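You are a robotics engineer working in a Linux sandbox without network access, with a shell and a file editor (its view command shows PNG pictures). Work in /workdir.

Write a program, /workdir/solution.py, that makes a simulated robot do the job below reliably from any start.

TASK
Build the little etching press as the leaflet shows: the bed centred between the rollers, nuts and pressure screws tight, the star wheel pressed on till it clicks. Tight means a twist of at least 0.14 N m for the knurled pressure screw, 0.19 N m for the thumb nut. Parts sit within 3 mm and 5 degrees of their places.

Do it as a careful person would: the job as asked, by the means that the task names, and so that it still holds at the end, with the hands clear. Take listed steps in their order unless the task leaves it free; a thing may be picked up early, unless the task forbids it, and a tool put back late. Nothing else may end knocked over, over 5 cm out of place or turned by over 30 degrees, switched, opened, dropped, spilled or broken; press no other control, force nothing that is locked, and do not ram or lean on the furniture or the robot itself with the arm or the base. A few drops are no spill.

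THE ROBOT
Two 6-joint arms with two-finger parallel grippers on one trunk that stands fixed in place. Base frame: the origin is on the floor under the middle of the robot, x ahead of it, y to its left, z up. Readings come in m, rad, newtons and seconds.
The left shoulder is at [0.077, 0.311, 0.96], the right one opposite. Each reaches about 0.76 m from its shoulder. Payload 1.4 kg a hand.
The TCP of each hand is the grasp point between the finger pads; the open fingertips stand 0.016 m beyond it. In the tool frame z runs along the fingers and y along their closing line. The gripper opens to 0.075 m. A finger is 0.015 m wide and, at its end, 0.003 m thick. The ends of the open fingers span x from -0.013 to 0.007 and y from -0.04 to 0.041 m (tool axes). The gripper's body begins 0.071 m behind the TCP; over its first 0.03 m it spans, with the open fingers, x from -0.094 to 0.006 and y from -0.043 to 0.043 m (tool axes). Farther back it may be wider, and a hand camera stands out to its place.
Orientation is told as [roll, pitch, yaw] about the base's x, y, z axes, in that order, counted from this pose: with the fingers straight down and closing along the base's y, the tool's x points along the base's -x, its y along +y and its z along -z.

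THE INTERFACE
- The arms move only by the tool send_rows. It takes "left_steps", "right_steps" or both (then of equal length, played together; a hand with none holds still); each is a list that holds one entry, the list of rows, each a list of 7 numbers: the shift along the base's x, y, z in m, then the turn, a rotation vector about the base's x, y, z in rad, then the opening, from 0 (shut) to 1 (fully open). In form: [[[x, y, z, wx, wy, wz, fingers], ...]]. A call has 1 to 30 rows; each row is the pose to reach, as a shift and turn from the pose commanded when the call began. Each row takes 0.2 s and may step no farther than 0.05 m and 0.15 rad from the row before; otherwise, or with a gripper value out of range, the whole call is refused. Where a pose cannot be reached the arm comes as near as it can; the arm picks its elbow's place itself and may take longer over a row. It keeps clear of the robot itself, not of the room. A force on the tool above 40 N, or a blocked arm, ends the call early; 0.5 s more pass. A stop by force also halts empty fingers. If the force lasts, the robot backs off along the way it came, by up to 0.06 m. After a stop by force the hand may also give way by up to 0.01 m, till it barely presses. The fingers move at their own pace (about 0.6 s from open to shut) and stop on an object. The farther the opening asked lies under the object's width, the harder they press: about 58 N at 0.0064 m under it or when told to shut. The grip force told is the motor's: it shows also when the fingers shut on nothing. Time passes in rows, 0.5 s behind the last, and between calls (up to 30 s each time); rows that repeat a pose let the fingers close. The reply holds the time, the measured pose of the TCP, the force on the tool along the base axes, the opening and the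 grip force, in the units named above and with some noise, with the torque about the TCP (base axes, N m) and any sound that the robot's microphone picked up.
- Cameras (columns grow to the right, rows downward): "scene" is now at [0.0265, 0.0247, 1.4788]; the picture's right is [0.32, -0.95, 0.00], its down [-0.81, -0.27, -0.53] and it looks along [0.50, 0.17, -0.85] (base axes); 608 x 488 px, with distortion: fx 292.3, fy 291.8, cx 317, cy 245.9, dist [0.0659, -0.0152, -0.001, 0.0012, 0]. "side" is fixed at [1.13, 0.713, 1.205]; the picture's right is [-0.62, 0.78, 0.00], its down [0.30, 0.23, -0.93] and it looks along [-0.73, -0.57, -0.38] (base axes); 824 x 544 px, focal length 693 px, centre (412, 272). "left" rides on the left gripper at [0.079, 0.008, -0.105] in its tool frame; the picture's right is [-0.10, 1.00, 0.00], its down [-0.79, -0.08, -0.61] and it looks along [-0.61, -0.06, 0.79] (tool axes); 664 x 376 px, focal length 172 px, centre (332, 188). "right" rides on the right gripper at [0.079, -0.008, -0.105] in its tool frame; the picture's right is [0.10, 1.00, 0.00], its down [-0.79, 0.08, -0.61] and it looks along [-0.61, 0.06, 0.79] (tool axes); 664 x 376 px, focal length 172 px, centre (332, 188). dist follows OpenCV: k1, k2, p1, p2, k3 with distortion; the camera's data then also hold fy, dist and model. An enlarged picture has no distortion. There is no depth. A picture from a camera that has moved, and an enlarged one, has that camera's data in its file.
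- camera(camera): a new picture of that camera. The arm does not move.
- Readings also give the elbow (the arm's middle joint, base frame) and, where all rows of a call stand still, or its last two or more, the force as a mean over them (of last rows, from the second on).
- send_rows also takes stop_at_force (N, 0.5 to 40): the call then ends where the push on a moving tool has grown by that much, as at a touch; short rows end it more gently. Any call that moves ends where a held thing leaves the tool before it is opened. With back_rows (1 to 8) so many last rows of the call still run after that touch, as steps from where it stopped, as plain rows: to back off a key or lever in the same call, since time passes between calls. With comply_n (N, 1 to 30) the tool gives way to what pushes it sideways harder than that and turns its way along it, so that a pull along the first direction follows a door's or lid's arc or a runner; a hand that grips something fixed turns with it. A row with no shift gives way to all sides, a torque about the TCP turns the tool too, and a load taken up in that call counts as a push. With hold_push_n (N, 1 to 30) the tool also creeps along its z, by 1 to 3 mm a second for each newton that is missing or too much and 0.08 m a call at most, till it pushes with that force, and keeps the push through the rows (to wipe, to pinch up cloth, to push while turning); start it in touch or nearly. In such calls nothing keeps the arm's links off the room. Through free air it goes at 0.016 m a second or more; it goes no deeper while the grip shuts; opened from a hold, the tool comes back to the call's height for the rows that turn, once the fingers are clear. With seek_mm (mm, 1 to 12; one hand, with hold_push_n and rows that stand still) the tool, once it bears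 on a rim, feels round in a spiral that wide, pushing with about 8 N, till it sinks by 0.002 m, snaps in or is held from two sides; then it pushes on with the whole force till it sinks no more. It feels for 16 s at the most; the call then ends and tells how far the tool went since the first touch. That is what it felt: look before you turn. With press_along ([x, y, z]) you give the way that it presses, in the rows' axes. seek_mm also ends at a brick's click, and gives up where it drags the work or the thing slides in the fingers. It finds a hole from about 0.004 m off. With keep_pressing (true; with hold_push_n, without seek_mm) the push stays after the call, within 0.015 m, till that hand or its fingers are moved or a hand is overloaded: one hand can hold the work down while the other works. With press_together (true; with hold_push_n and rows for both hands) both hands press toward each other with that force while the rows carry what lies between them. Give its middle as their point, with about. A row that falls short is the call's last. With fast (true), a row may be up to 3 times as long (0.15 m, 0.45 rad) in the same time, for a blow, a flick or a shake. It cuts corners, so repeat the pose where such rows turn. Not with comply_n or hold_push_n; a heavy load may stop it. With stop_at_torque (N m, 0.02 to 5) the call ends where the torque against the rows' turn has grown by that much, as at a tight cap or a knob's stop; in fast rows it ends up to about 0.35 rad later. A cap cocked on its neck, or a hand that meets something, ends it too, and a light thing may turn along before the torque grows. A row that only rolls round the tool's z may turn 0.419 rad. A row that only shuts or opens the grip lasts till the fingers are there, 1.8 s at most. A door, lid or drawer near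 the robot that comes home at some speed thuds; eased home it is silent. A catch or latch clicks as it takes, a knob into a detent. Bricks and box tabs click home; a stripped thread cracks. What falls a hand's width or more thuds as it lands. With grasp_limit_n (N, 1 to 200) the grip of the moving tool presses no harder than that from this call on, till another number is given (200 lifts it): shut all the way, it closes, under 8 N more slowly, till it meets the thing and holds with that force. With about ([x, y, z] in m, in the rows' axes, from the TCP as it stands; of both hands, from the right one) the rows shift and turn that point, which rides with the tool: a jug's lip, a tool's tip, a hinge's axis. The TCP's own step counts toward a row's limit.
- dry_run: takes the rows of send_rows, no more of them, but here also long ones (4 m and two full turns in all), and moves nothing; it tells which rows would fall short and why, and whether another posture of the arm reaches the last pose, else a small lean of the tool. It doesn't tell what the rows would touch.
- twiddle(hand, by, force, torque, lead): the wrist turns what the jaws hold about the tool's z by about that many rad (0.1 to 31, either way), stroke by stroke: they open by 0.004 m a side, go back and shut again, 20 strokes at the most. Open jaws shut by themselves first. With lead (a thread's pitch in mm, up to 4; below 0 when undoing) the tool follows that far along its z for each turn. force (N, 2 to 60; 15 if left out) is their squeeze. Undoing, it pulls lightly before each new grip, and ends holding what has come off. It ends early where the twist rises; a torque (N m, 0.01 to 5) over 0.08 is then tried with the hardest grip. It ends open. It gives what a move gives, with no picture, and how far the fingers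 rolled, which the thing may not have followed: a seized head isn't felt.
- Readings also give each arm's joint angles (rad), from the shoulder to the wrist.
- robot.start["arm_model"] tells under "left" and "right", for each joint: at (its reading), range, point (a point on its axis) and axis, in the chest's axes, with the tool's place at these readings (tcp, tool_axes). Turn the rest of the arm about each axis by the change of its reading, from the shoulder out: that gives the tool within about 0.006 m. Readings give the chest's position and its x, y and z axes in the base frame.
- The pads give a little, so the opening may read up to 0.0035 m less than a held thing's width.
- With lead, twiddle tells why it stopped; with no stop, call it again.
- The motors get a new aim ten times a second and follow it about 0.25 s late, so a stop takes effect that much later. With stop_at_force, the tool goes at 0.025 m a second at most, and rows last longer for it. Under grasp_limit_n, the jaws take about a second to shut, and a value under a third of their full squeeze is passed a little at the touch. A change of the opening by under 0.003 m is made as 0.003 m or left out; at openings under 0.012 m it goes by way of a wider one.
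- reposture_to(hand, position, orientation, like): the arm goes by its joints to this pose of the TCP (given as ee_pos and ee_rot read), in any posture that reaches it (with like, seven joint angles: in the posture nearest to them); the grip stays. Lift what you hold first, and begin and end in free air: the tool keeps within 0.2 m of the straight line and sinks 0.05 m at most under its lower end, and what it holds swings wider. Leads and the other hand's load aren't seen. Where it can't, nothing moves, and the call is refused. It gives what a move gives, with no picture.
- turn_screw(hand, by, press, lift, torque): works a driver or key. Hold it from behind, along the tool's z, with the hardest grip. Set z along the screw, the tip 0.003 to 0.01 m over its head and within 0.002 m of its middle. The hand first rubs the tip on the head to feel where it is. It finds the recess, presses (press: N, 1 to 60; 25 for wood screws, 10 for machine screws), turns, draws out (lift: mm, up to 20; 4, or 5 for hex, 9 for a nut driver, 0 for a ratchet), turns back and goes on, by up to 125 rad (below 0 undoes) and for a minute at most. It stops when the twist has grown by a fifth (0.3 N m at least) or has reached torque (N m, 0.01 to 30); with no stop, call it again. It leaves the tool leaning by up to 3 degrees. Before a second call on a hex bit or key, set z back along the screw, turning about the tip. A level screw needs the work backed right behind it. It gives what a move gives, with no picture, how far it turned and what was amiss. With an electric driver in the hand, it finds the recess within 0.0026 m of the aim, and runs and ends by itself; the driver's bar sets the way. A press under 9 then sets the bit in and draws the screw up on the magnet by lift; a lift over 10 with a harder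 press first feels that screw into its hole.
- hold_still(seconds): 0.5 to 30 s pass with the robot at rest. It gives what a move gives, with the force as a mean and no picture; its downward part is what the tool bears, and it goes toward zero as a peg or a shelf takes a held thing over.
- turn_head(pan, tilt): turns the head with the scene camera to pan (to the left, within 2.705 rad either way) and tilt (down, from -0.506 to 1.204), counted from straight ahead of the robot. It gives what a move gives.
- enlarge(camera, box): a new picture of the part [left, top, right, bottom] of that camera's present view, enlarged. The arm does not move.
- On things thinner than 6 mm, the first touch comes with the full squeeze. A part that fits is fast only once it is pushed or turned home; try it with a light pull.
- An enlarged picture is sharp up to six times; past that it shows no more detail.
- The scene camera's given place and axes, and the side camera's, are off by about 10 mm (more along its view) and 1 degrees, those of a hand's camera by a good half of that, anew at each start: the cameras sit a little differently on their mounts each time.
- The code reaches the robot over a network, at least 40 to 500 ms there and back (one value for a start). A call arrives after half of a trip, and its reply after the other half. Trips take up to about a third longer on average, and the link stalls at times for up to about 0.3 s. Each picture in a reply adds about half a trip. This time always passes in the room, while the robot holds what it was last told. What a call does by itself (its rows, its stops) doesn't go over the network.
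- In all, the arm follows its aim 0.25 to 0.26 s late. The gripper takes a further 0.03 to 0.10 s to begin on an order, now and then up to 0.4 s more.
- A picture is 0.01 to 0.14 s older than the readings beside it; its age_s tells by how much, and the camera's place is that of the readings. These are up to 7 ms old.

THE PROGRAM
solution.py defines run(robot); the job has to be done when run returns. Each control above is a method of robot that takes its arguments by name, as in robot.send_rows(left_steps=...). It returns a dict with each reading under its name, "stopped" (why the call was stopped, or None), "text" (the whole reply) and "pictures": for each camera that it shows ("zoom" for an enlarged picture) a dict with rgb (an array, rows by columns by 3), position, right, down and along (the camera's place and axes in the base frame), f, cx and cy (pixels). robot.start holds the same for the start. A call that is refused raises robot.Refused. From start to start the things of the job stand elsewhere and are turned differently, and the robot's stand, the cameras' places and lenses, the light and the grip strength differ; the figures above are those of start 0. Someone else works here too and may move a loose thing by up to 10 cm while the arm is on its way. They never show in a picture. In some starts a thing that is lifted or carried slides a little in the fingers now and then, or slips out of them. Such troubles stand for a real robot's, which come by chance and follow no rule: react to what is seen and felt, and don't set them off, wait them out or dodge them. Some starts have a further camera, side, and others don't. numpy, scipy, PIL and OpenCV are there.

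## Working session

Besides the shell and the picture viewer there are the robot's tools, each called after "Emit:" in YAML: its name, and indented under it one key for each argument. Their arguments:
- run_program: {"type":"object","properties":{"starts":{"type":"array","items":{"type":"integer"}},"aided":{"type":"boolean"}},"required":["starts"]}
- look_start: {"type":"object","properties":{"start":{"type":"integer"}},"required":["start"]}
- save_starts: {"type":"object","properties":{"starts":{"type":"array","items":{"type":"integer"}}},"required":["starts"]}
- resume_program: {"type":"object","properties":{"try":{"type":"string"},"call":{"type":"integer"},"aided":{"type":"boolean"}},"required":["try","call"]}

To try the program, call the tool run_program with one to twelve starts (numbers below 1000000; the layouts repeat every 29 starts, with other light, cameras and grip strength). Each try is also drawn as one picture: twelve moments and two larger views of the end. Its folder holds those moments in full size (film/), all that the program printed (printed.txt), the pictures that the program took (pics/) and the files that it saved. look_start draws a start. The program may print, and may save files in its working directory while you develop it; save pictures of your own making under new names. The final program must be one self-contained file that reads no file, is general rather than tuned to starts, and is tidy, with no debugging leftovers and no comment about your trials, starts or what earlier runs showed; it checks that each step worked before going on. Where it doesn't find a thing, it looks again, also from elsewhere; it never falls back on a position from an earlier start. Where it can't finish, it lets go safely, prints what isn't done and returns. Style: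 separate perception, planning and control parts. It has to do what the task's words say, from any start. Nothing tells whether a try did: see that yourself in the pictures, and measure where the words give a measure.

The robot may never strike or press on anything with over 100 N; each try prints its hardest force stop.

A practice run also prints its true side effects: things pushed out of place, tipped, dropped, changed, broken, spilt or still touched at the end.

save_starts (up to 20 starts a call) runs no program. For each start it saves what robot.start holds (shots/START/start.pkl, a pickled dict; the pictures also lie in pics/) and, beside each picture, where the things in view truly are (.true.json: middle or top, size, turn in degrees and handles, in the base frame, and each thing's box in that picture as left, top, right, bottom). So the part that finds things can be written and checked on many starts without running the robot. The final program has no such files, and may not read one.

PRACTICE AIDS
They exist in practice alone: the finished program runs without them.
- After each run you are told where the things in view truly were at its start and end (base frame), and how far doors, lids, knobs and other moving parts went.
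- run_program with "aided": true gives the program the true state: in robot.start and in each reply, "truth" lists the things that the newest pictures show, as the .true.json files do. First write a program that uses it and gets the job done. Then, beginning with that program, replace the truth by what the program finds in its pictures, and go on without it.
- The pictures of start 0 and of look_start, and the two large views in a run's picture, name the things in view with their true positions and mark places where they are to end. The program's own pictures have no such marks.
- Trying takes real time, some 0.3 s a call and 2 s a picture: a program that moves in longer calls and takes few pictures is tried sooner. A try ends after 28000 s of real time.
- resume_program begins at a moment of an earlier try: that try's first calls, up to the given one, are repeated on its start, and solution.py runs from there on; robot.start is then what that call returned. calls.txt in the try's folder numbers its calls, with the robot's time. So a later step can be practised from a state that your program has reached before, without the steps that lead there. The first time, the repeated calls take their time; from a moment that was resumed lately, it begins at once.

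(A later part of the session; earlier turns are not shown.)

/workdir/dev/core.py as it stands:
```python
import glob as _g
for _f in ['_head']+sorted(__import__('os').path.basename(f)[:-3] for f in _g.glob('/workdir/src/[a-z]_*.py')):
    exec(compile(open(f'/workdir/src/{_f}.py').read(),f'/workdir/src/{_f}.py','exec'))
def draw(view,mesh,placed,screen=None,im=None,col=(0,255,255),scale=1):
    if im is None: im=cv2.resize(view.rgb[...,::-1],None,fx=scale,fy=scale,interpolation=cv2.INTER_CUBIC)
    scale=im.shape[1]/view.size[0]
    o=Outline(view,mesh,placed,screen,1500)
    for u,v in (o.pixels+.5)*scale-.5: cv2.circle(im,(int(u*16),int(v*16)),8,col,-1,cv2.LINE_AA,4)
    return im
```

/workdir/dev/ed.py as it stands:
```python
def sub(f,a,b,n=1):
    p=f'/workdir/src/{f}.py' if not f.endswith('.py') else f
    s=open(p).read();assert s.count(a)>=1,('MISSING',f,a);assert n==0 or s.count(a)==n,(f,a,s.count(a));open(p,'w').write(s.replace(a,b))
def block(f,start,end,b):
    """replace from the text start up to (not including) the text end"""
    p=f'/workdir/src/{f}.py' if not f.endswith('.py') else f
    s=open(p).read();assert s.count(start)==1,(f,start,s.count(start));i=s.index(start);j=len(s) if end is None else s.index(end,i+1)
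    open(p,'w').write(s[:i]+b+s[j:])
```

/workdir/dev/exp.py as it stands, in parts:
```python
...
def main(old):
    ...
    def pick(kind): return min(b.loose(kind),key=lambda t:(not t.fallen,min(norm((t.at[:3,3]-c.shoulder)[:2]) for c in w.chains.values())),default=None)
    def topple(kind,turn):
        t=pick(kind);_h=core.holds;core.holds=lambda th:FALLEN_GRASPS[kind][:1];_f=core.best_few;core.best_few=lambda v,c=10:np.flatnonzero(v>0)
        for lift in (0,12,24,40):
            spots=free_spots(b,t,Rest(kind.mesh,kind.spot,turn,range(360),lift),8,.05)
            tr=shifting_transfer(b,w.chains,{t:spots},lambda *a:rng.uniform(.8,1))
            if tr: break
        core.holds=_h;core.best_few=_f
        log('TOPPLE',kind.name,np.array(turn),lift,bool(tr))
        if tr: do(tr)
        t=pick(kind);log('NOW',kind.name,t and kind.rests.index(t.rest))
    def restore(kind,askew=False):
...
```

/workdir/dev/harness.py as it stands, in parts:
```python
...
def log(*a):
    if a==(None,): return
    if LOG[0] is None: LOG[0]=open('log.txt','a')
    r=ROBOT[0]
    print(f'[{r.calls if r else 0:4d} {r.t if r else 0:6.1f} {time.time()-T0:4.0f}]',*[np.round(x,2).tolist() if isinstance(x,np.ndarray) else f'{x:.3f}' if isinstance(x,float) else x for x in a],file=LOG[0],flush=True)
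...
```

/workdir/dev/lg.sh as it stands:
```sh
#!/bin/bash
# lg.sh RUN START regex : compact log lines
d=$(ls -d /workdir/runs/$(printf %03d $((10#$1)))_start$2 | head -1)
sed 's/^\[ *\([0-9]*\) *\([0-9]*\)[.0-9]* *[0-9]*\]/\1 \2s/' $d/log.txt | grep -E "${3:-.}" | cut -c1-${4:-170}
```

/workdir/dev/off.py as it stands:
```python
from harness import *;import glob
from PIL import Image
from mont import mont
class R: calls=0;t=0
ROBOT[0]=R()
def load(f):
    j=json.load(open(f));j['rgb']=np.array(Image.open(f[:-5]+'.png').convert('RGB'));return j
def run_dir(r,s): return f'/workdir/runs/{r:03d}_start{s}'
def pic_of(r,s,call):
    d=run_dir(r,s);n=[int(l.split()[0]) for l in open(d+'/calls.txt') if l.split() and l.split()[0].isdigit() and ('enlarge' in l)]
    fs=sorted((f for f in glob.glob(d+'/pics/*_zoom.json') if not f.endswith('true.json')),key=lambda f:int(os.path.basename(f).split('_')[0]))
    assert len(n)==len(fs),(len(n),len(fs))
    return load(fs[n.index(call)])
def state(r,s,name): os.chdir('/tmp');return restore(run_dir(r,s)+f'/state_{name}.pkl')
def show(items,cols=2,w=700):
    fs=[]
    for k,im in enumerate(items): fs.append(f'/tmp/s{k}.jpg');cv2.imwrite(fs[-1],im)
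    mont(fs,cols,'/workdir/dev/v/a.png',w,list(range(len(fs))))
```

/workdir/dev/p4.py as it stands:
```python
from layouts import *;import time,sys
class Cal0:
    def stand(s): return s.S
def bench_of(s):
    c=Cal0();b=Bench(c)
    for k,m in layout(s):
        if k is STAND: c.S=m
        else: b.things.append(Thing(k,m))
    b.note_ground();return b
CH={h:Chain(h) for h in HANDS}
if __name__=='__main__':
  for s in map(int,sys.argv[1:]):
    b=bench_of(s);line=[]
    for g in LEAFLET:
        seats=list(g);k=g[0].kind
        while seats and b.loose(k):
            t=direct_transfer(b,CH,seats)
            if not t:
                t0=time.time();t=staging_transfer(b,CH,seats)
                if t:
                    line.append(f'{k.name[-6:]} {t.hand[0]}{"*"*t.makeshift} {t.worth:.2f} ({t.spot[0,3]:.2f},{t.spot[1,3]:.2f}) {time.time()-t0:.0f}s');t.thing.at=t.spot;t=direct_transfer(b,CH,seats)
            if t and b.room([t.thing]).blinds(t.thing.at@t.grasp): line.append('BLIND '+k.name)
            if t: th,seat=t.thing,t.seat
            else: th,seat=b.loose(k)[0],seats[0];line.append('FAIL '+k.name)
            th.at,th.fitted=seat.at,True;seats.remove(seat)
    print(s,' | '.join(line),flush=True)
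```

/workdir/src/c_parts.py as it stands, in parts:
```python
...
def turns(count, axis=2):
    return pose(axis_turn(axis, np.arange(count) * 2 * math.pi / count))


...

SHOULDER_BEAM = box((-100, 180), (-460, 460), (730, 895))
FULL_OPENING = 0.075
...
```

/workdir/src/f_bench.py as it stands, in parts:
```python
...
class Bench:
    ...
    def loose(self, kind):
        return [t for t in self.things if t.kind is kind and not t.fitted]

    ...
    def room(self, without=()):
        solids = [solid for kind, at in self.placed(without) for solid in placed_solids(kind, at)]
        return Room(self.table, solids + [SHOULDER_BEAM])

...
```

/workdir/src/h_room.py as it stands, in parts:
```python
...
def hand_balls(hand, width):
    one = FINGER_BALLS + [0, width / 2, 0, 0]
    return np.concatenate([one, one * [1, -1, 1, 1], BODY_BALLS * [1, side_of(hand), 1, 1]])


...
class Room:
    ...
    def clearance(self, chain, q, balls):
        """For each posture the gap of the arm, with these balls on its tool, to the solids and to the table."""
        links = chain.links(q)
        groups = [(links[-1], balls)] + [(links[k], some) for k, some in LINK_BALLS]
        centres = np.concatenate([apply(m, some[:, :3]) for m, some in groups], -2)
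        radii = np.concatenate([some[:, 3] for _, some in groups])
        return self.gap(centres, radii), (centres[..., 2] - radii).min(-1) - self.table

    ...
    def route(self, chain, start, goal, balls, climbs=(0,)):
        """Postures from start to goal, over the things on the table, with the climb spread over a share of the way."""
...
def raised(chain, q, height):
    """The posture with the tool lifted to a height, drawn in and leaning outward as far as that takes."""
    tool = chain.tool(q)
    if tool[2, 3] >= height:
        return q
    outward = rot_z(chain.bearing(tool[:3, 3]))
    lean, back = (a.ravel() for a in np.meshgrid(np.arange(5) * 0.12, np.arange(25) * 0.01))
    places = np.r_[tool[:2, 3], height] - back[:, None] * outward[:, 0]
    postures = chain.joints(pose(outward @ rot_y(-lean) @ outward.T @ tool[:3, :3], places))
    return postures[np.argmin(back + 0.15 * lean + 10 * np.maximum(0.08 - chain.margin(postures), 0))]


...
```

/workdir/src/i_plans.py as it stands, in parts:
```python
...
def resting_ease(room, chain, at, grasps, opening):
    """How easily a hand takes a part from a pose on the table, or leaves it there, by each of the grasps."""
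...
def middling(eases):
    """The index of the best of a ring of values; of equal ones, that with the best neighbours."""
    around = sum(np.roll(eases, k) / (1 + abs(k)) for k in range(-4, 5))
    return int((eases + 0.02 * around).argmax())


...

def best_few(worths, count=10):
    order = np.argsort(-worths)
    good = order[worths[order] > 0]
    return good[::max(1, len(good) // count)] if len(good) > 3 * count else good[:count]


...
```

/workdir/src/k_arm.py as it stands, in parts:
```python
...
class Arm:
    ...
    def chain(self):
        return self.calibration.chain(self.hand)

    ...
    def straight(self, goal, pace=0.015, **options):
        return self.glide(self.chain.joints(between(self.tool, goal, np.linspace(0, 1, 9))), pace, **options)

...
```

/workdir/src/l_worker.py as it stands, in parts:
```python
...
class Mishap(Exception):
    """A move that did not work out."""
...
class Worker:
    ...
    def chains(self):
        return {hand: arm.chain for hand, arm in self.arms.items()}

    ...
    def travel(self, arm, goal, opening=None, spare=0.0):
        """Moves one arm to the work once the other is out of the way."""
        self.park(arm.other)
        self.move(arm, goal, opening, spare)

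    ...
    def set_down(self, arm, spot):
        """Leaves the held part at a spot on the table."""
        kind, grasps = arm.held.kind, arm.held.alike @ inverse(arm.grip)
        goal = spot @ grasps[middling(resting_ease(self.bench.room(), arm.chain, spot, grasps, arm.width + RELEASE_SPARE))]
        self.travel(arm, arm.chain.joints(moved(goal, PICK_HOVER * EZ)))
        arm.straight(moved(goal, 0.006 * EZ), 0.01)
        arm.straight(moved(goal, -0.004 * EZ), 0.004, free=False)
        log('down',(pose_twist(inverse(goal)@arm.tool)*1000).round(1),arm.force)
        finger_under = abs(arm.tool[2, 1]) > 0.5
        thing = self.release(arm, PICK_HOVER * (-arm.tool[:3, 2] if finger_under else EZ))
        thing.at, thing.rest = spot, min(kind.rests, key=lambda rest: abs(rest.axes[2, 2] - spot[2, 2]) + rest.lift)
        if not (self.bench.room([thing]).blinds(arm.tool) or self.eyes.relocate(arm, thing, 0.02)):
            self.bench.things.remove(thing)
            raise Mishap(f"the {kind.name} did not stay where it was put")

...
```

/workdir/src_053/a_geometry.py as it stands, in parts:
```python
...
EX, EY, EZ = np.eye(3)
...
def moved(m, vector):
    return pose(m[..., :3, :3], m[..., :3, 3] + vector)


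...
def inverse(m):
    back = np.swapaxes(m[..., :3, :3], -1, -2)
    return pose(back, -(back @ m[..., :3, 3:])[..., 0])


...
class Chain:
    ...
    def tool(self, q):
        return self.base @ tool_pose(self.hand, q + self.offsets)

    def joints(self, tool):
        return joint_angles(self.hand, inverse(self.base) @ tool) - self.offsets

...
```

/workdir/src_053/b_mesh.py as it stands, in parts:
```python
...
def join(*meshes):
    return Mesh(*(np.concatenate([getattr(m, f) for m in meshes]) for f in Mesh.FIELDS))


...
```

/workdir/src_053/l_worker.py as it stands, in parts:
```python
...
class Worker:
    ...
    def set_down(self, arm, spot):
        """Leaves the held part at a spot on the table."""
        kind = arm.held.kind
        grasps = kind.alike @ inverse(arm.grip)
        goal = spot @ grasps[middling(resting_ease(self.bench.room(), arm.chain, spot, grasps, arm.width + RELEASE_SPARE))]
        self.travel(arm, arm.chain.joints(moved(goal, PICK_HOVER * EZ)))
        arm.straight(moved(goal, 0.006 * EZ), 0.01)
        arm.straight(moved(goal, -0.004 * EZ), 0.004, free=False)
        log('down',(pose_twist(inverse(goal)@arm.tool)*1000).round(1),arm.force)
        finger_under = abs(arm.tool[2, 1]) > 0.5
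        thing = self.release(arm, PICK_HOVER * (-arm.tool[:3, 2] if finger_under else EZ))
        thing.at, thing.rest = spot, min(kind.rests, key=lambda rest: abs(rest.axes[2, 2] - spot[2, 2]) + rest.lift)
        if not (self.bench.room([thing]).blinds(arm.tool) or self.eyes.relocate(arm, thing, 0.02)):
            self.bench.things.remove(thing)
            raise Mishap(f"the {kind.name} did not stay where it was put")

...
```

Emit:
run_program:
  starts: [3,6,12,27]

```text
start 3: the program ran to its end; ended at 194 s after 135 calls; force stops 0; side effects: none; picture: runs/054_start3/film.png
truly, at the start (base frame, m): press stand middle [0.565, 0.089, 0.825], turned 79.0 degrees; long drive roller middle [0.343, 0.442, 0.765], turned -6.0 degrees; short pressure roller middle [0.42, 0.433, 0.765], turned 155.0 degrees; press bed middle [0.48, 0.281, 0.751], turned -99.0 degrees; bearing block middle [0.371, 0.142, 0.754], turned -155.0 degrees; bridge middle [0.541, 0.412, 0.748], turned 116.0 degrees; bearing block middle [0.684, -0.164, 0.754], turned 66.0 degrees; bridge middle [0.69, 0.28, 0.748], turned -136.0 degrees; knurled pressure screw middle [0.601, -0.246, 0.768], turned -58.0 degrees; thumb nut middle [0.341, -0.133, 0.747], turned -110.0 degrees; thumb nut middle [0.322, -0.19, 0.747], turned -122.0 degrees; knurled pressure screw middle [0.633, -0.297, 0.768], turned -58.0 degrees; thumb nut middle [0.35, -0.244, 0.747], turned -53.0 degrees; thumb nut middle [0.432, -0.265, 0.747], turned -86.0 degrees; star wheel middle [0.475, -0.106, 0.754], turned -78.0 degrees; roller cradle middle [0.383, 0.443, 0.747], turned -106.0 degrees
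truly, at the end (base frame, m): press stand middle [0.565, 0.089, 0.825], turned 79.0 degrees; long drive roller middle [0.343, 0.442, 0.765], turned -6.0 degrees; short pressure roller middle [0.42, 0.433, 0.765], turned 155.0 degrees; press bed middle [0.48, 0.281, 0.751], turned -99.0 degrees; bearing block middle [0.37, 0.143, 0.754], turned -159.0 degrees; bridge middle [0.541, 0.412, 0.748], turned 116.0 degrees; bearing block middle [0.684, -0.164, 0.754], turned 66.0 degrees; bridge middle [0.69, 0.28, 0.748], turned -136.0 degrees; knurled pressure screw middle [0.601, -0.246, 0.768], turned -58.0 degrees; thumb nut middle [0.341, -0.133, 0.747], turned -110.0 degrees; thumb nut middle [0.409, 0.05, 0.747], turned 154.0 degrees; knurled pressure screw middle [0.633, -0.297, 0.768], turned -58.0 degrees; thumb nut middle [0.35, -0.244, 0.747], turned -53.0 degrees; thumb nut middle [0.432, -0.265, 0.747], turned -86.0 degrees; star wheel middle [0.475, -0.106, 0.754], turned -78.0 degrees; roller cradle middle [0.383, 0.443, 0.747], turned -106.0 degrees

start 6: the program crashed; ended at 105 s after 91 calls; force stops 0; side effects: mp block1 is still touched; picture: runs/054_start6/film.png
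truly, at the start (base frame, m): press stand middle [0.445, 0.034, 0.825], turned -93.0 degrees; long drive roller middle [0.483, 0.375, 0.765], turned 24.0 degrees; short pressure roller middle [0.554, 0.404, 0.765], turned -176.0 degrees; press bed middle [0.448, 0.214, 0.751], turned -84.0 degrees; bearing block middle [0.374, -0.081, 0.754], turned -96.0 degrees; bridge middle [0.643, 0.162, 0.748], turned -162.0 degrees; bearing block middle [0.399, -0.412, 0.754], turned 57.0 degrees; bridge middle [0.686, 0.287, 0.748], turned 111.0 degrees; knurled pressure screw middle [0.519, -0.319, 0.768], turned -70.0 degrees; thumb nut middle [0.43, -0.195, 0.747], turned -113.0 degrees; thumb nut middle [0.438, -0.26, 0.747], turned -77.0 degrees; knurled pressure screw middle [0.54, -0.375, 0.768], turned -70.0 degrees; thumb nut middle [0.321, -0.222, 0.747], turned -73.0 degrees; thumb nut middle [0.37, -0.296, 0.747], turned -93.0 degrees; star wheel middle [0.552, -0.176, 0.754], turned -35.0 degrees; roller cradle middle [0.517, 0.395, 0.747], turned -76.0 degrees
truly, at the end (base frame, m): press stand middle [0.445, 0.034, 0.825], turned -93.0 degrees; long drive roller middle [0.483, 0.375, 0.765], turned 24.0 degrees; short pressure roller middle [0.554, 0.404, 0.765], turned -176.0 degrees; press bed middle [0.448, 0.214, 0.751], turned -84.0 degrees; bearing block middle [0.374, -0.081, 0.754], turned -96.0 degrees; bridge middle [0.643, 0.162, 0.748], turned -162.0 degrees; bearing block middle [0.157, -0.353, 0.9], turned -113.0 degrees; bridge middle [0.686, 0.287, 0.748], turned 111.0 degrees; knurled pressure screw middle [0.519, -0.319, 0.768], turned -70.0 degrees; thumb nut middle [0.43, -0.195, 0.747], turned -113.0 degrees; thumb nut middle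 [0.438, -0.26, 0.747], turned -77.0 degrees; knurled pressure screw middle [0.54, -0.375, 0.768], turned -70.0 degrees; thumb nut middle [0.321, -0.222, 0.747], turned -73.0 degrees; thumb nut middle [0.37, -0.296, 0.747], turned -93.0 degrees; star wheel middle [0.552, -0.176, 0.754], turned -35.0 degrees; screw holder middle [0.529, -0.347, 0.75], turned -70.0 degrees
Traceback (most recent call last):
  File "/workdir/dev/exp.py", line 10, in do
    try: w.set_down(w.take(tr),tr.spot)
         ~~~~~~~~~~^^^^^^^^^^^^^^^^^^^^
  File "/workdir/src/l_worker.py", line 169, in set_down
    self.travel(arm, arm.chain.joints(moved(goal, PICK_HOVER * EZ)))
    ~~~~~~~~~~~^^^^^^^^^^^^^^^^^^^^^^^^^^^^^^^^^^^^^^^^^^^^^^^^^^^^^
  File "/workdir/src/l_worker.py", line 52, in travel
    self.move(arm, goal, opening, spare)
    ~~~~~~~~~^^^^^^^^^^^^^^^^^^^^^^^^^^^
  File "/workdir/src/l_worker.py", line 39, in move
    raise Mishap(f"the {arm.hand} arm was stopped on its way: {arm.stopped}")
core.Mishap: the right arm was stopped on its way: out of reach

During handling of the above exception, another exception occurred:

Traceback (most recent call last):
  File "solution.py", line 3, in run
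    def run(robot): harness.main(robot)
                    ~~~~~~~~~~~~^^^^^^^
  File "/workdir/dev/harness.py", line 120, in main
    import exp;return exp.main(old)
                      ~~~~~~~~^^^^^
  File "/workdir/dev/exp.py", line 44, in main
    topple(BLOCK,76*(EX if n%3 else EY));restore(BLOCK)
    ~~~~~~^^^^^^^^^^^^^^^^^^^^^^^^^^^^^^
  File "/workdir/dev/exp.py", line 24, in topple
    if tr: do(tr)
           ~~^^^^
  File "/workdir/dev/exp.py", line 12, in do
    log('MISHAP',m);w.recover()
                    ~~~~~~~~~^^
  File "/workdir/src/l_worker.py", line 124, in recover
    self.look_round()
    ~~~~~~~~~~~~~~~^^
  File "/workdir/src/l_worker.py", line 76, in look_round
    self.park_both()
    ~~~~~~~~~~~~~~^^
  File "/workdir/src/l_worker.py", line 47, in park_both
    self.park(arm)
    ~~~~~~~~~^^^^^
  File "/workdir/src/l_worker.py", line 43, in park
    self.move(arm, parked(arm.chain))
    ~~~~~~~~~^^^^^^^^^^^^^^^^^^^^^^^^
  File "/workdir/src/l_worker.py", line 39, in move
    raise Mishap(f"the {arm.hand} arm was stopped on its way: {arm.stopped}")
core.Mishap: the right arm was stopped on its way: out of reach

start 12: the program ran to its end; ended at 394 s after 261 calls; force stops 0; side effects: none; picture: runs/054_start12/film.png
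truly, at the start (base frame, m): press stand middle [0.56, 0.033, 0.825], turned 93.0 degrees; long drive roller middle [0.344, 0.372, 0.765], turned 8.0 degrees; short pressure roller middle [0.42, 0.381, 0.765], turned 169.0 degrees; press bed middle [0.486, 0.192, 0.751], turned -96.0 degrees; bearing block middle [0.534, -0.338, 0.754], turned 172.0 degrees; bridge middle [0.674, 0.351, 0.748], turned -143.0 degrees; bearing block middle [0.39, -0.098, 0.754], turned -33.0 degrees; bridge middle [0.538, 0.359, 0.748], turned 20.0 degrees; knurled pressure screw middle [0.643, -0.287, 0.768], turned -80.0 degrees; thumb nut middle [0.399, -0.193, 0.747], turned -16.0 degrees; thumb nut middle [0.316, -0.24, 0.747], turned -89.0 degrees; knurled pressure screw middle [0.654, -0.346, 0.768], turned -80.0 degrees; thumb nut middle [0.419, -0.378, 0.747], turned -102.0 degrees; thumb nut middle [0.373, -0.267, 0.747], turned 9.0 degrees; star wheel middle [0.532, -0.143, 0.754], turned -45.0 degrees; roller cradle middle [0.382, 0.383, 0.747], turned -92.0 degrees
truly, at the end (base frame, m):

start 27: the program ran to its end; ended at 340 s after 229 calls; force stops 0; side effects: none; picture: runs/054_start27/film.png
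truly, at the start (base frame, m): press stand middle [0.519, 0.198, 0.825], turned -96.0 degrees; long drive roller middle [0.448, 0.529, 0.765], turned -4.0 degrees; short pressure roller middle [0.524, 0.522, 0.765], turned 157.0 degrees; press bed middle [0.513, 0.372, 0.751], turned -90.0 degrees; bearing block middle [0.354, 0.258, 0.754], turned -73.0 degrees; bridge middle [0.668, 0.624, 0.748], turned 143.0 degrees; bearing block middle [0.633, 0.001, 0.754], turned -88.0 degrees; bridge middle [0.701, 0.422, 0.748], turned 69.0 degrees; knurled pressure screw middle [0.566, -0.177, 0.768], turned -118.0 degrees; thumb nut middle [0.314, 0.025, 0.747], turned -82.0 degrees; thumb nut middle [0.453, -0.137, 0.747], turned -98.0 degrees; knurled pressure screw middle [0.537, -0.23, 0.768], turned -118.0 degrees; thumb nut middle [0.386, -0.156, 0.747], turned -79.0 degrees; thumb nut middle [0.319, -0.134, 0.747], turned -106.0 degrees; star wheel middle [0.455, 0.009, 0.754], turned -57.0 degrees; roller cradle middle [0.487, 0.531, 0.747], turned -104.0 degrees
truly, at the end (base frame, m): press stand middle [0.519, 0.198, 0.825], turned -96.0 degrees; long drive roller middle [0.448, 0.529, 0.765], turned -4.0 degrees; short pressure roller middle [0.524, 0.522, 0.765], turned 157.0 degrees; press bed middle [0.513, 0.372, 0.751], turned -90.0 degrees; bearing block middle [0.341, 0.134, 0.754], turned -1.0 degrees; bridge middle [0.668, 0.624, 0.748], turned 143.0 degrees; bearing block middle [0.633, 0.001, 0.754], turned -88.0 degrees; bridge middle [0.701, 0.422, 0.748], turned 69.0 degrees; knurled pressure screw middle [0.566, -0.177, 0.768], turned -118.0 degrees; thumb nut middle [0.314, 0.025, 0.747], turned -82.0 degrees; thumb nut middle [0.453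, -0.137, 0.747], turned -98.0 degrees; knurled pressure screw middle [0.537, -0.23, 0.768], turned -118.0 degrees; thumb nut middle [0.386, -0.156, 0.747], turned -79.0 degrees; thumb nut middle [0.355, -0.096, 0.747], turned 64.0 degrees; star wheel middle [0.456, 0.007, 0.754], turned -59.0 degrees; roller cradle middle [0.487, 0.531, 0.747], turned -104.0 degrees
```

```bash
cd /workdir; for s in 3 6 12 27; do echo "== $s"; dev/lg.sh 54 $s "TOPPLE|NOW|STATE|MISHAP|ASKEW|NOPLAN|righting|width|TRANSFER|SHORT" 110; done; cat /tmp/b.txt
```

```text
== 3
68 69s TOPPLE star wheel [0.0, 115.0, 0.0] 40 False
68 69s NOW star wheel 0
68 69s STATE star wheel 0 [474.47, -105.37, 738.48]
68 69s TOPPLE bridge [76.0, 0.0, 0.0] 40 False
68 69s NOW bridge 0
68 69s TOPPLE bridge [150.0, 0.0, 0.0] 40 False
68 69s NOW bridge 0
68 69s STATE bridge 0 [538.67, 412.15, 740.32]
68 69s TOPPLE bearing block [0.0, 76.0, 0.0] 0 True
68 69s TRANSFER bearing block left 0.600 makeshift [0.37, 0.09] tilt 37.500
78 97s width 0.022 [1.4, -0.3, 0.3]
82 108s SHORT left  row 6 (row 6: the arm would meet the robot's body; short by 0.01 m and 0.0 rad)
83 109s MISHAP the left arm was stopped on its way: out of reach
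101 142s NOW bearing block 0
102 147s STATE bearing block 0 [368.37, 145.24, 739.93]
102 147s TOPPLE thumb nut [0.0, 80.0, 0.0] 0 True
102 147s TRANSFER thumb nut left 0.514 makeshift [0.4, 0.21] tilt 45.000
118 172s width 0.024 [-0.9, 1.3, 0.3]
123 180s MISHAP the left arm was stopped on its way: stopped in row 12 (left hand): the held thing left the to
134 190s NOW thumb nut 0
134 190s TOPPLE thumb nut [0.0, 150.0, 0.0] 40 False
134 190s NOW thumb nut 0
134 190s STATE thumb nut 0 [348.96, -243.48, 738.9]
== 6
68 62s TOPPLE star wheel [0.0, 115.0, 0.0] 40 False
68 62s NOW star wheel 0
68 62s STATE star wheel 0 [536.66, -188.18, 739.73]
68 62s TOPPLE bridge [76.0, 0.0, 0.0] 40 False
68 62s NOW bridge 0
68 62s STATE bridge 0 [637.02, 147.42, 741.32]
68 62s TOPPLE bearing block [0.0, 76.0, 0.0] 0 True
68 62s TRANSFER bearing block right 0.605 makeshift [0.41, -0.37] tilt 37.500
77 84s width 0.022 [-0.6, 0.5, -0.6]
81 95s SHORT right row 8 (row 8: the arm would meet the robot's body; short by 0.006 m and 0.052 rad)
83 97s MISHAP the right arm was stopped on its way: out of reach
86 100s SHORT right row 1 (row 1: the arm would meet the robot's body; short by 0.004 m and 0.017 rad)
89 103s SHORT right row 2 (row 2: joint 4 at its end (1 is at the shoulder); short by 0.023 m and 0.052 rad)
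    log('MISHAP',m);w.recover()
== 12
68 65s TOPPLE star wheel [0.0, 115.0, 0.0] 40 False
68 65s NOW star wheel 0
68 65s STATE star wheel 0 [540.15, -136.59, 735.96]
68 65s TOPPLE bridge [76.0, 0.0, 0.0] 40 False
68 65s NOW bridge 0
68 65s STATE bridge 0 [539.86, 365.66, 737.33]
68 65s TOPPLE bearing block [0.0, 76.0, 0.0] 0 True
68 65s TRANSFER bearing block right 0.559 makeshift [0.44, -0.29] tilt 45.000
77 91s width 0.022 [-0.6, 0.2, 0.2]
86 108s NOW bearing block 2
97 111s STATE bearing block 2 [442.93, -312.44, 750.19]
97 111s righting 14.000 0 now
97 111s TRANSFER bearing block right 1.200 makeshift [0.48, -0.34] tilt 52.500
105 131s width 0.022 [-0.4, 0.1, -0.3]
115 149s STATE bearing block 0 [480.98, -338.3, 740.3]
115 149s TOPPLE thumb nut [0.0, 80.0, 0.0] 0 True
115 149s TRANSFER thumb nut right 0.600 makeshift [0.42, -0.29] tilt 30.000
131 170s width 0.024 [-1.7, 1.3, 4.0]
140 184s NOW thumb nut 2
140 184s TOPPLE thumb nut [0.0, 150.0, 0.0] 0 True
140 184s TRANSFER thumb nut right 0.372 makeshift [0.44, -0.13] tilt 97.500
152 200s width 0.024 [-0.9, -0.1, 0.9]
161 214s NOW thumb nut 3
169 220s STATE thumb nut 3 [442.89, -142.27, 750.88]
169 220s righting 103.000 0 now
169 220s TRANSFER thumb nut left 1.200 makeshift [0.41, -0.06] tilt 135.000
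182 245s width 0.024 [0.2, -0.5, 0.5]
191 260s STATE thumb nut 2 [412.72, -69.43, 754.83]
191 260s righting 14.000 0 later
191 260s TRANSFER thumb nut left 0.445 makeshift [0.42, -0.07] tilt 82.500
207 292s MISHAP the hand does not get to the thumb nut
217 303s STATE thumb nut 2 [419.28, -83.92, 748.56]
217 303s righting 14.000 0 later
217 303s TRANSFER thumb nut left 0.419 makeshift [0.36, 0.03] tilt 90.000
234 341s width 0.024 [-0.9, 0.3, 1.5]
243 355s STATE thumb nut 2 [364.47, 36.27, 750.37]
243 355s righting 14.000 0 now
243 355s TRANSFER thumb nut left 1.200 makeshift [0.36, 0.04] tilt 45.000
251 372s width 0.024 [-1.2, 0.8, 0.4]
260 387s STATE thumb nut 0 [381.24, -262.37, 737.39]
== 27
68 61s TOPPLE star wheel [0.0, 115.0, 0.0] 40 False
68 61s NOW star wheel 0
68 61s STATE star wheel 0 [460.5, 11.97, 736.94]
68 61s TOPPLE bridge [76.0, 0.0, 0.0] 40 False
68 61s NOW bridge 0
68 61s TOPPLE bridge [150.0, 0.0, 0.0] 40 False
68 61s NOW bridge 0
68 61s STATE bridge 0 [700.97, 427.53, 738.23]
68 61s TOPPLE bearing block [0.0, 76.0, 0.0] 0 True
68 61s TRANSFER bearing block left 0.407 makeshift [0.38, 0.11] tilt 52.500
77 84s width 0.022 [-0.3, 0.9, 0.3]
86 99s NOW bearing block 2
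94 106s STATE bearing block 2 [386.09, 81.88, 750.07]
94 106s righting 14.000 0 later
94 106s TRANSFER bearing block left 0.577 makeshift [0.37, 0.11] tilt 60.000
103 129s width 0.022 [0.3, -0.4, 0.5]
112 141s STATE bearing block 2 [370.43, 106.22, 752.9]
112 141s TRANSFER bearing block left 0.712 makeshift [0.34, 0.14] tilt 37.500
119 151s width 0.022 [0.5, -0.1, 1.1]
128 167s STATE bearing block 0 [340.47, 136.49, 739.87]
128 167s TOPPLE thumb nut [0.0, 80.0, 0.0] 0 True
128 167s TRANSFER thumb nut left 0.583 makeshift [0.37, -0.08] tilt 30.000
144 189s width 0.024 [1.0, 0.8, 1.3]
153 204s NOW thumb nut 2
153 204s TOPPLE thumb nut [0.0, 150.0, 0.0] 0 True
153 204s TRANSFER thumb nut left 0.391 makeshift [0.36, -0.08] tilt 97.500
168 227s width 0.024 [-0.1, 0.6, 0.4]
177 241s NOW thumb nut 3
186 249s STATE thumb nut 3 [360.65, -82.86, 750.83]
186 249s righting 103.000 0 now
186 249s TRANSFER thumb nut left 1.200 makeshift [0.36, -0.09] tilt 135.000
201 276s width 0.024 [-0.4, -0.3, 0.5]
210 292s STATE thumb nut 2 [361.79, -88.61, 754.29]
210 292s righting 14.000 0 now
210 292s TRANSFER thumb nut right 1.200 makeshift [0.36, -0.1] tilt 45.000
219 318s width 0.024 [1.0, -0.6, 0.2]
228 333s STATE thumb nut 0 [359.41, -96.4, 734.59]
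bridge 1 21 / 24 moves 1.3 8s each
    12 (0.75,0.47) y-119 FAIL 13s
    14 (0.72,0.07) y82 FAIL 12s
    17 (0.76,0.07) y-156 FAIL 13s
```

```bash
cd /workdir; sed -n 9,161p src/k_arm.py; tail -4 runs/054_start6/moves.txt
```

```text
ROW_TIME, MOST_BIAS = 0.2, 0.02
SHOULDER_JOINT = np.eye(6)[1]
SCATTER = np.array([0.0025, 0.004, 0.0045, 0.0035, 0.0025, 0.002])
JOINT_SETS = [np.array(chosen) for chosen in itertools.product((False, True), repeat=6)][1:]


class Arm:
    """Follows postures. Each aim leads its posture by the joint's friction, by what the load bends it, and
    by the time (DRAG) that the wrist's joints trail the others."""

    def __init__(self, robot, hand, calibration):
        self.robot, self.hand, self.calibration = robot, hand, calibration
        self.bias, self.lead = np.zeros(6), np.zeros(6)
        self.load, self.held, self.grip = (np.zeros(3), 0.0), None, None
        self.other, self.stopped = None, None
        self._read(robot.start)
        self.command, self.opening = read_pose(robot.start, hand), self.width

    def _read(self, reply):
        self.reply, self.q = reply, joint_angles(self.hand, read_pose(reply, self.hand))
        self.width, self.heard = reply[self.hand + "_gripper_width"], str(reply.get("heard", ""))
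        self.force, self.moment = (np.array(reply[self.hand + key]) for key in ("_contact_force", "_moment"))

    @property
    def chain(self):
        return self.calibration.chain(self.hand)

    @property
    def tool(self):
        return self.chain.tool(self.q)

    def reaches(self, tool):
        return self.chain.margin(self.chain.joints(tool)) > 0

    def _play(self, poses, openings, **options):
        """Sends commanded poses as rows; tells whether all of them ran."""
        rows, last = [], self.command
        for m, opening in zip(poses, openings):
            distance, angle = apart(last, m)
            count = int(max(distance / 0.049, angle / 0.147) / (3 if options.get("fast") else 1)) + 1
            rows += [(step, opening) for step in between(last, m, np.arange(1, count + 1) / count)]
            last = m
        for first in range(0, len(rows), 30):
            batch, origin = rows[first:first + 30], self.command
            steps = [np.r_[m[:3, 3] - origin[:3, 3], rotvec(m[:3, :3] @ origin[:3, :3].T),
                           np.clip(opening / FULL_OPENING, 0, 1)].tolist() for m, opening in batch]
            self._read(self.robot.send_rows(**{self.hand + "_steps": [steps]}, **options))
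            self.command, self.opening = batch[-1]
            self.stopped = self.reply["stopped"] or ("out of reach" if "out of reach" in self.reply["text"] else None)
            if self.stopped:
                self.anchor_both()
                return False
        return True

    def anchor_both(self):
        """A stop leaves both arms' commanded poses unknown, so the poses that they are in are commanded anew."""
        reply = self.reply
        for arm in (self, self.other):
            arm._read(reply)
            arm.command, heard = read_pose(reply, arm.hand), arm.heard
            place, turn, joints = (reply[arm.hand + key] for key in ("_ee_pos", "_ee_rot", "_joint angles"))
            with contextlib.suppress(self.robot.Refused):
                reply = self.robot.reposture_to(hand=arm.hand, position=place, orientation=turn, like=joints)
            arm._read(reply)
            arm.heard += heard

    def bend(self, q, point, force, moment=(0, 0, 0)):
        """How far the aims must lead for the tool to exert this force at a point of its own, and this moment."""
        return self.chain.jacobian(q, point).T @ np.r_[force, moment] / STIFFNESS

    def follow(self, postures, opening=None, lead=0.0, free=True, hold=1, **options):
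        """Goes through the postures, one a row. lead is added to the aims; free means that nothing is touched."""
        postures = within_limits(np.array(list(postures) + [postures[-1]] * hold))
        ways, way, anchor = [], np.zeros(6), self.q
        for q in postures:
            going = np.abs(q - anchor) > 0.0012
            way, anchor = np.where(going, np.sign(q - anchor), way), np.where(going, q, anchor)
            ways.append(way)
        point, weight = self.load
        levers = np.array([self.chain.jacobian(q, HAND_CENTRE)[2] for q in postures])
        sag = SAG_BY_LEVER * levers + np.array([self.bend(q, point, weight * EZ) for q in postures])
        lag = (FRICTION_LAG + LAG_BY_LEVER * np.abs(levers)) * np.array(ways)
        lead = np.concatenate([lead, np.repeat(lead[-1:], hold, 0)]) if np.ndim(lead) == 2 else lead
        speeds = np.zeros_like(postures)
        speeds[:-1] = (postures[1:] - np.r_[[self.q], postures[:-2]][:len(postures) - 1]) / (2 * ROW_TIME)
        aims = within_limits(postures + self.bias + lag + DRAG * speeds + sag + lead)
        opening, self.lead = self.opening if opening is None else opening, np.broadcast_to(lead, aims.shape)[-1]
        ran = self._play(tool_pose(self.hand, aims), np.broadcast_to(opening, len(aims)), **options)
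        if ran and free and "leant on" not in self.reply["text"] and self.chain.margin(postures[-1]) > 0.1:
            lesson = np.clip(postures[-1] - self.q, -0.012, 0.012) * np.abs(way)
            self.bias = np.clip(self.bias + (0.35 if len(postures) < 9 else 0.15) * lesson, -MOST_BIAS, MOST_BIAS)
        return ran

    def glide(self, path, pace=0.04, **options):
        """Goes along a path at up to pace metres a row, easing in and out."""
        path = np.array(path)
        run = path_lengths(self.chain, path)
        count = int(run[-1] / pace) + 3
        speeds = np.minimum(np.minimum(np.arange(1, count + 1) / 2, np.arange(count, 0, -1) / 4), 1)
        while speeds.sum() * pace < run[-1]:
            speeds = np.insert(speeds, np.argmax(speeds), 1)
        return self.follow(resampled(path, run, run[-1] * np.cumsum(speeds) / speeds.sum()), **options)

    def straight(self, goal, pace=0.015, **options):
        return self.glide(self.chain.joints(between(self.tool, goal, np.linspace(0, 1, 9))), pace, **options)

    def press(self, goal, point, force, rows=3, **options):
        """Goes the short way to a tool pose and bears on what is there with a force at a point of the tool."""
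        shares = np.arange(1, rows + 1)[:, None] / rows
        q = self.chain.joints(goal)
        lead = self.lead + shares * (self.bend(q, point, force) - self.lead)
        return self.follow(self.q + shares * (q - self.q), lead=lead, free=False, **options)

    def dipped(self, tool, point, drop):
        """The tool pose after the shoulder alone has let a point of the tool sink: the steadiest way down."""
        q = self.chain.joints(tool)
        return self.chain.tool(q - SHOULDER_JOINT * drop / self.chain.jacobian(q, point)[2, 1])

    def nudge(self, goal, point, slack):
        """One correction toward a tool pose by those joints that help more than their scatter harms.

        slack tells how much each of the point's shifts and the tool's turns matters; false if none helps."""
        now = self.tool
        error = slack @ np.r_[apply(goal, point) - apply(now, point), rotvec(goal[:3, :3] @ now[:3, :3].T)]
        slopes = slack @ self.chain.jacobian(self.q, point)
        best = max(error @ error, 1.0) * 0.9, None
        for chosen in JOINT_SETS:
            some, step = slopes[:, chosen], np.zeros(6)
            step[chosen] = np.linalg.solve(some.T @ some + np.eye(chosen.sum()) / 0.05 ** 2, some.T @ error)
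            cost = ((error - slopes @ step) ** 2).sum() + 0.5 * ((some * SCATTER[chosen]) ** 2).sum()
            if cost < best[0] and np.abs(step[chosen]).min() > 0.0013:
                best = cost, step
        if error @ error < 1 or best[1] is None:
            return False
        self.follow([self.q + 0.6 * best[1], self.q + best[1]])
        return True

    def settle(self, goal, point, slack, tries=5):
        for _ in range(tries):
            if not self.nudge(goal, point, slack):
                break

    def set_fingers(self, opening, **options):
        """Moves the fingers while the joints rest."""
        rows = int(abs(opening - self.width) / 0.02) + 2
        return self.follow([self.q] * rows, opening, free=False, hold=0, **options)


def slackness(shifts, turns_, axes=np.eye(3)):
    """Weights for nudge from the errors (mm, degrees) that may stay along and about the axes."""
    sizes = np.r_[np.array(shifts) / 1000, np.array(turns_) * DEG]
    return np.kron(np.eye(2), axes[:3, :3].T) / sizes[:, None]
84 r 3 0 q -1256   333  2381  1485  1180  1980 | step     0     0     0     0     0     0 | err     1    -1     1    -1    -1    -1 | bias    -1     3    -0    -2     2    -2
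85 r 3 0 q -1253   332  2382  1485  1180  1980 | step     0     0     0     0     0     0 | err     3    -1     1    -0    -0     0 | bias    -1     3    -0    -2     2    -2
88 r 24 0 q -1258   333  2385  1484  1194  1974 | step -1337   -83   -36   -19  1023 -1023 | err  1332    84    38    19 -1009  1017 | bias    -1     3    -0    -2     2    -2
91 r 32 1 q -1471   308  2348  1487  1447  1732 | step   334  -406  -712  -316   379 -2024 | err  -547   381   676   318  -125  1782 | bias    -1     3    -0    -2     2    -2
```

```bash
cd /workdir/dev; grep -n "SHOULDER_BEAM" ../src/*.py; grep -n "def shoulder_of" -A3 ../src/a_geometry.py; python - <<'E'
from ed import *
sub('c_parts','SHOULDER_BEAM = box((-100, 180), (-460, 460), (730, 895))','TRUNK = [box((-100, 180), (-460, 460), (730, 895))] + [rod(70, 895, 1020, mm(77, y)) for y in (311, -311)]')
sub('f_bench','solids + [SHOULDER_BEAM]','solids + TRUNK')
sub('h_room','''    lean, back = (a.ravel() for a in np.meshgrid(np.arange(5) * 0.12, np.arange(25) * 0.01))''','''    most = 0.5 + max(-tool[:3, 2] @ outward[:, 0], 0)
    lean, back = (a.ravel() for a in np.meshgrid(np.arange(0, most, 0.12), np.arange(25) * 0.01))''')
sub('/workdir/dev/exp.py',"core.holds=lambda th:FALLEN_GRASPS[kind][:1];","core.holds=lambda th:[(mm(0,0,{WHEEL:4,BRIDGE:7}.get(kind,0)*(not t.fallen))@FALLEN_GRASPS[kind][0][0],FALLEN_GRASPS[kind][0][1])];WHEEL.alike=turns(4);")
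sub('/workdir/dev/exp.py',"        t=pick(kind);log('NOW'","        WHEEL.alike=turns(36);t=pick(kind);log('NOW'")
E
cat > t_route.py <<'E'
from off import *
B=state(54,6,'room');b=B.bench;ch=B.worker.chains['right']
L=[l.split() for l in open(run_dir(54,6)+'/moves.txt')]
for l in L:
    if l[0] in('78','83'): print(' '.join(l))
q0=np.array([l for l in L if l[0]=='78'][0][5:11],float)/1000;q1=q0+np.array([l for l in L if l[0]=='83'][0][13:19],float)/1000
b.things.remove(min(b.loose(BLOCK),key=lambda t:t.at[1,3]))
balls=hand_balls('right',.022);p=b.room().route(ch,q0,q1,balls,(0.6, 0.4, 0.2, 0))
print(len(p));g=np.minimum(*b.room().clearance(ch,p,balls))
for q,x in list(zip(p,g))[::12]: print(q.round(2),ch.tool(q)[:3,3].round(3),round(x,3))
E
python t_route.py
```

```text
../src/c_parts.py:100:SHOULDER_BEAM = box((-100, 180), (-460, 460), (730, 895))
../src/f_bench.py:71:        return Room(self.table, solids + [SHOULDER_BEAM])
139:def shoulder_of(hand):
140-    return np.array([0.06, 0.3 * side_of(hand), 0.96])
141-
142-
78 r 7 1 q -278 169 2538 -295 1761 183 | step -0 -175 -35 210 -0 -0 | err 1 5 -2 11 -1 1 | bias -1 3 -0 -2 2 -2
83 r 50 1 q -1256 334 2380 1486 1181 1981 | step -443 1463 -1160 2968 -1304 1860 | err -536 -1298 1002 -1187 723 -61 | bias -1 3 -0 -2 2 -2
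243
[-0.28  0.17  2.54 -0.3   1.76  0.18] [ 0.367 -0.42   0.801] 0.03
[-0.33  0.19  2.44  0.03  1.62  0.26] [ 0.338 -0.398  0.794] 0.029
[-0.37  0.21  2.34  0.35  1.5   0.33] [ 0.308 -0.374  0.805] 0.024
[-0.42  0.22  2.25  0.64  1.37  0.4 ] [ 0.283 -0.349  0.831] 0.03
[-0.46  0.24  2.16  0.93  1.25  0.47] [ 0.265 -0.326  0.871] 0.03
[-0.5   0.26  2.07  1.22  1.13  0.53] [ 0.256 -0.308  0.919] 0.03
[-0.54  0.27  1.98  1.49  1.02  0.6 ] [ 0.257 -0.296  0.974] 0.03
[-0.58  0.29  1.9   1.76  0.91  0.66] [ 0.267 -0.292  1.03 ] 0.03
[-0.64  0.3   1.88  1.93  0.86  0.77] [ 0.273 -0.298  1.059] 0.03
[-0.73  0.31  1.95  1.96  0.89  0.95] [ 0.265 -0.308  1.054] 0.03
[-0.81  0.32  2.02  2.    0.93  1.13] [ 0.256 -0.317  1.049] 0.03
[-0.9   0.33  2.09  2.04  0.96  1.31] [ 0.244 -0.325  1.045] 0.03
[-0.99  0.34  2.17  2.08  1.    1.5 ] [ 0.231 -0.33   1.042] 0.02
[-1.08  0.35  2.24  2.12  1.04  1.7 ] [ 0.215 -0.332  1.041] 0.008
[-1.17  0.36  2.32  2.17  1.08  1.9 ] [ 0.199 -0.332  1.044] 0.013
[-1.27  0.38  2.4   2.21  1.12  2.11] [ 0.181 -0.33   1.05 ] 0.009
[-1.36  0.4   2.47  2.26  1.15  2.32] [ 0.166 -0.33   1.061] -0.002
[-1.19  0.73  2.18  2.37  0.97  2.25] [ 0.227 -0.394  1.027] 0.007
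[-1.03  1.04  1.91  2.47  0.79  2.18] [ 0.294 -0.424  0.967] 0.024
[-0.88  1.32  1.65  2.57  0.63  2.11] [ 0.353 -0.421  0.891] -0.004
[-0.74  1.59  1.42  2.66  0.48  2.05] [ 0.392 -0.393  0.809] -0.082
```

```bash
cd /workdir/dev; python - <<'E'
from ed import *
sub('i_plans','''def best_few(''','''def leaving_pose(room, chain, spot, grasps, width):
    """The tool pose that leaves a part at a spot or, if the hand can't get so low, a little above it; or None."""
    for at in moved(spot, np.array([0, 0.002, 0.005, 0.01, 0.02])[:, None] * EZ):
        eases = resting_ease(room, chain, at, grasps, width + RELEASE_SPARE)
        if eases.any():
            return at @ grasps[middling(eases)]
    return None


def best_few(''')
block('l_worker','''        kind, grasps = arm.held.kind, arm.held.alike''','''        self.travel(arm, arm.chain.joints(moved(goal, PICK_HOVER * EZ)))
        arm.straight(moved(goal, 0.006''','''        kind = arm.held.kind
        goal = leaving_pose(self.bench.room(), arm.chain, spot, arm.held.alike @ inverse(arm.grip), arm.width)
        if goal is None:
            raise Mishap(f"the {kind.name} has slid in the fingers")
''')
sub('h_room','''    most = 0.5 + max(-tool[:3, 2] @ outward[:, 0], 0)
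    lean, back = (a.ravel() for a in np.meshgrid(np.arange(0, most, 0.12), np.arange(25) * 0.01))''','''    lean, back = (a.ravel() for a in np.meshgrid(np.arange(5) * 0.12, np.arange(25) * 0.01))''')
sub('c_parts','mm(77, y)) for y in (311, -311)','mm(60, y)) for y in (300, -300)')
E
grep -n "def moved" -A8 ../src/a_geometry.py
```

```text
64:def moved(m, vector):
65-    return pose(m[..., :3, :3], m[..., :3, 3] + vector)
66-
67-
68-def flat_pose(x, y, z, yaw):
69-    return pose(rot_z(yaw), (x, y, z))
70-
71-
72-def yaw_of(m):
```

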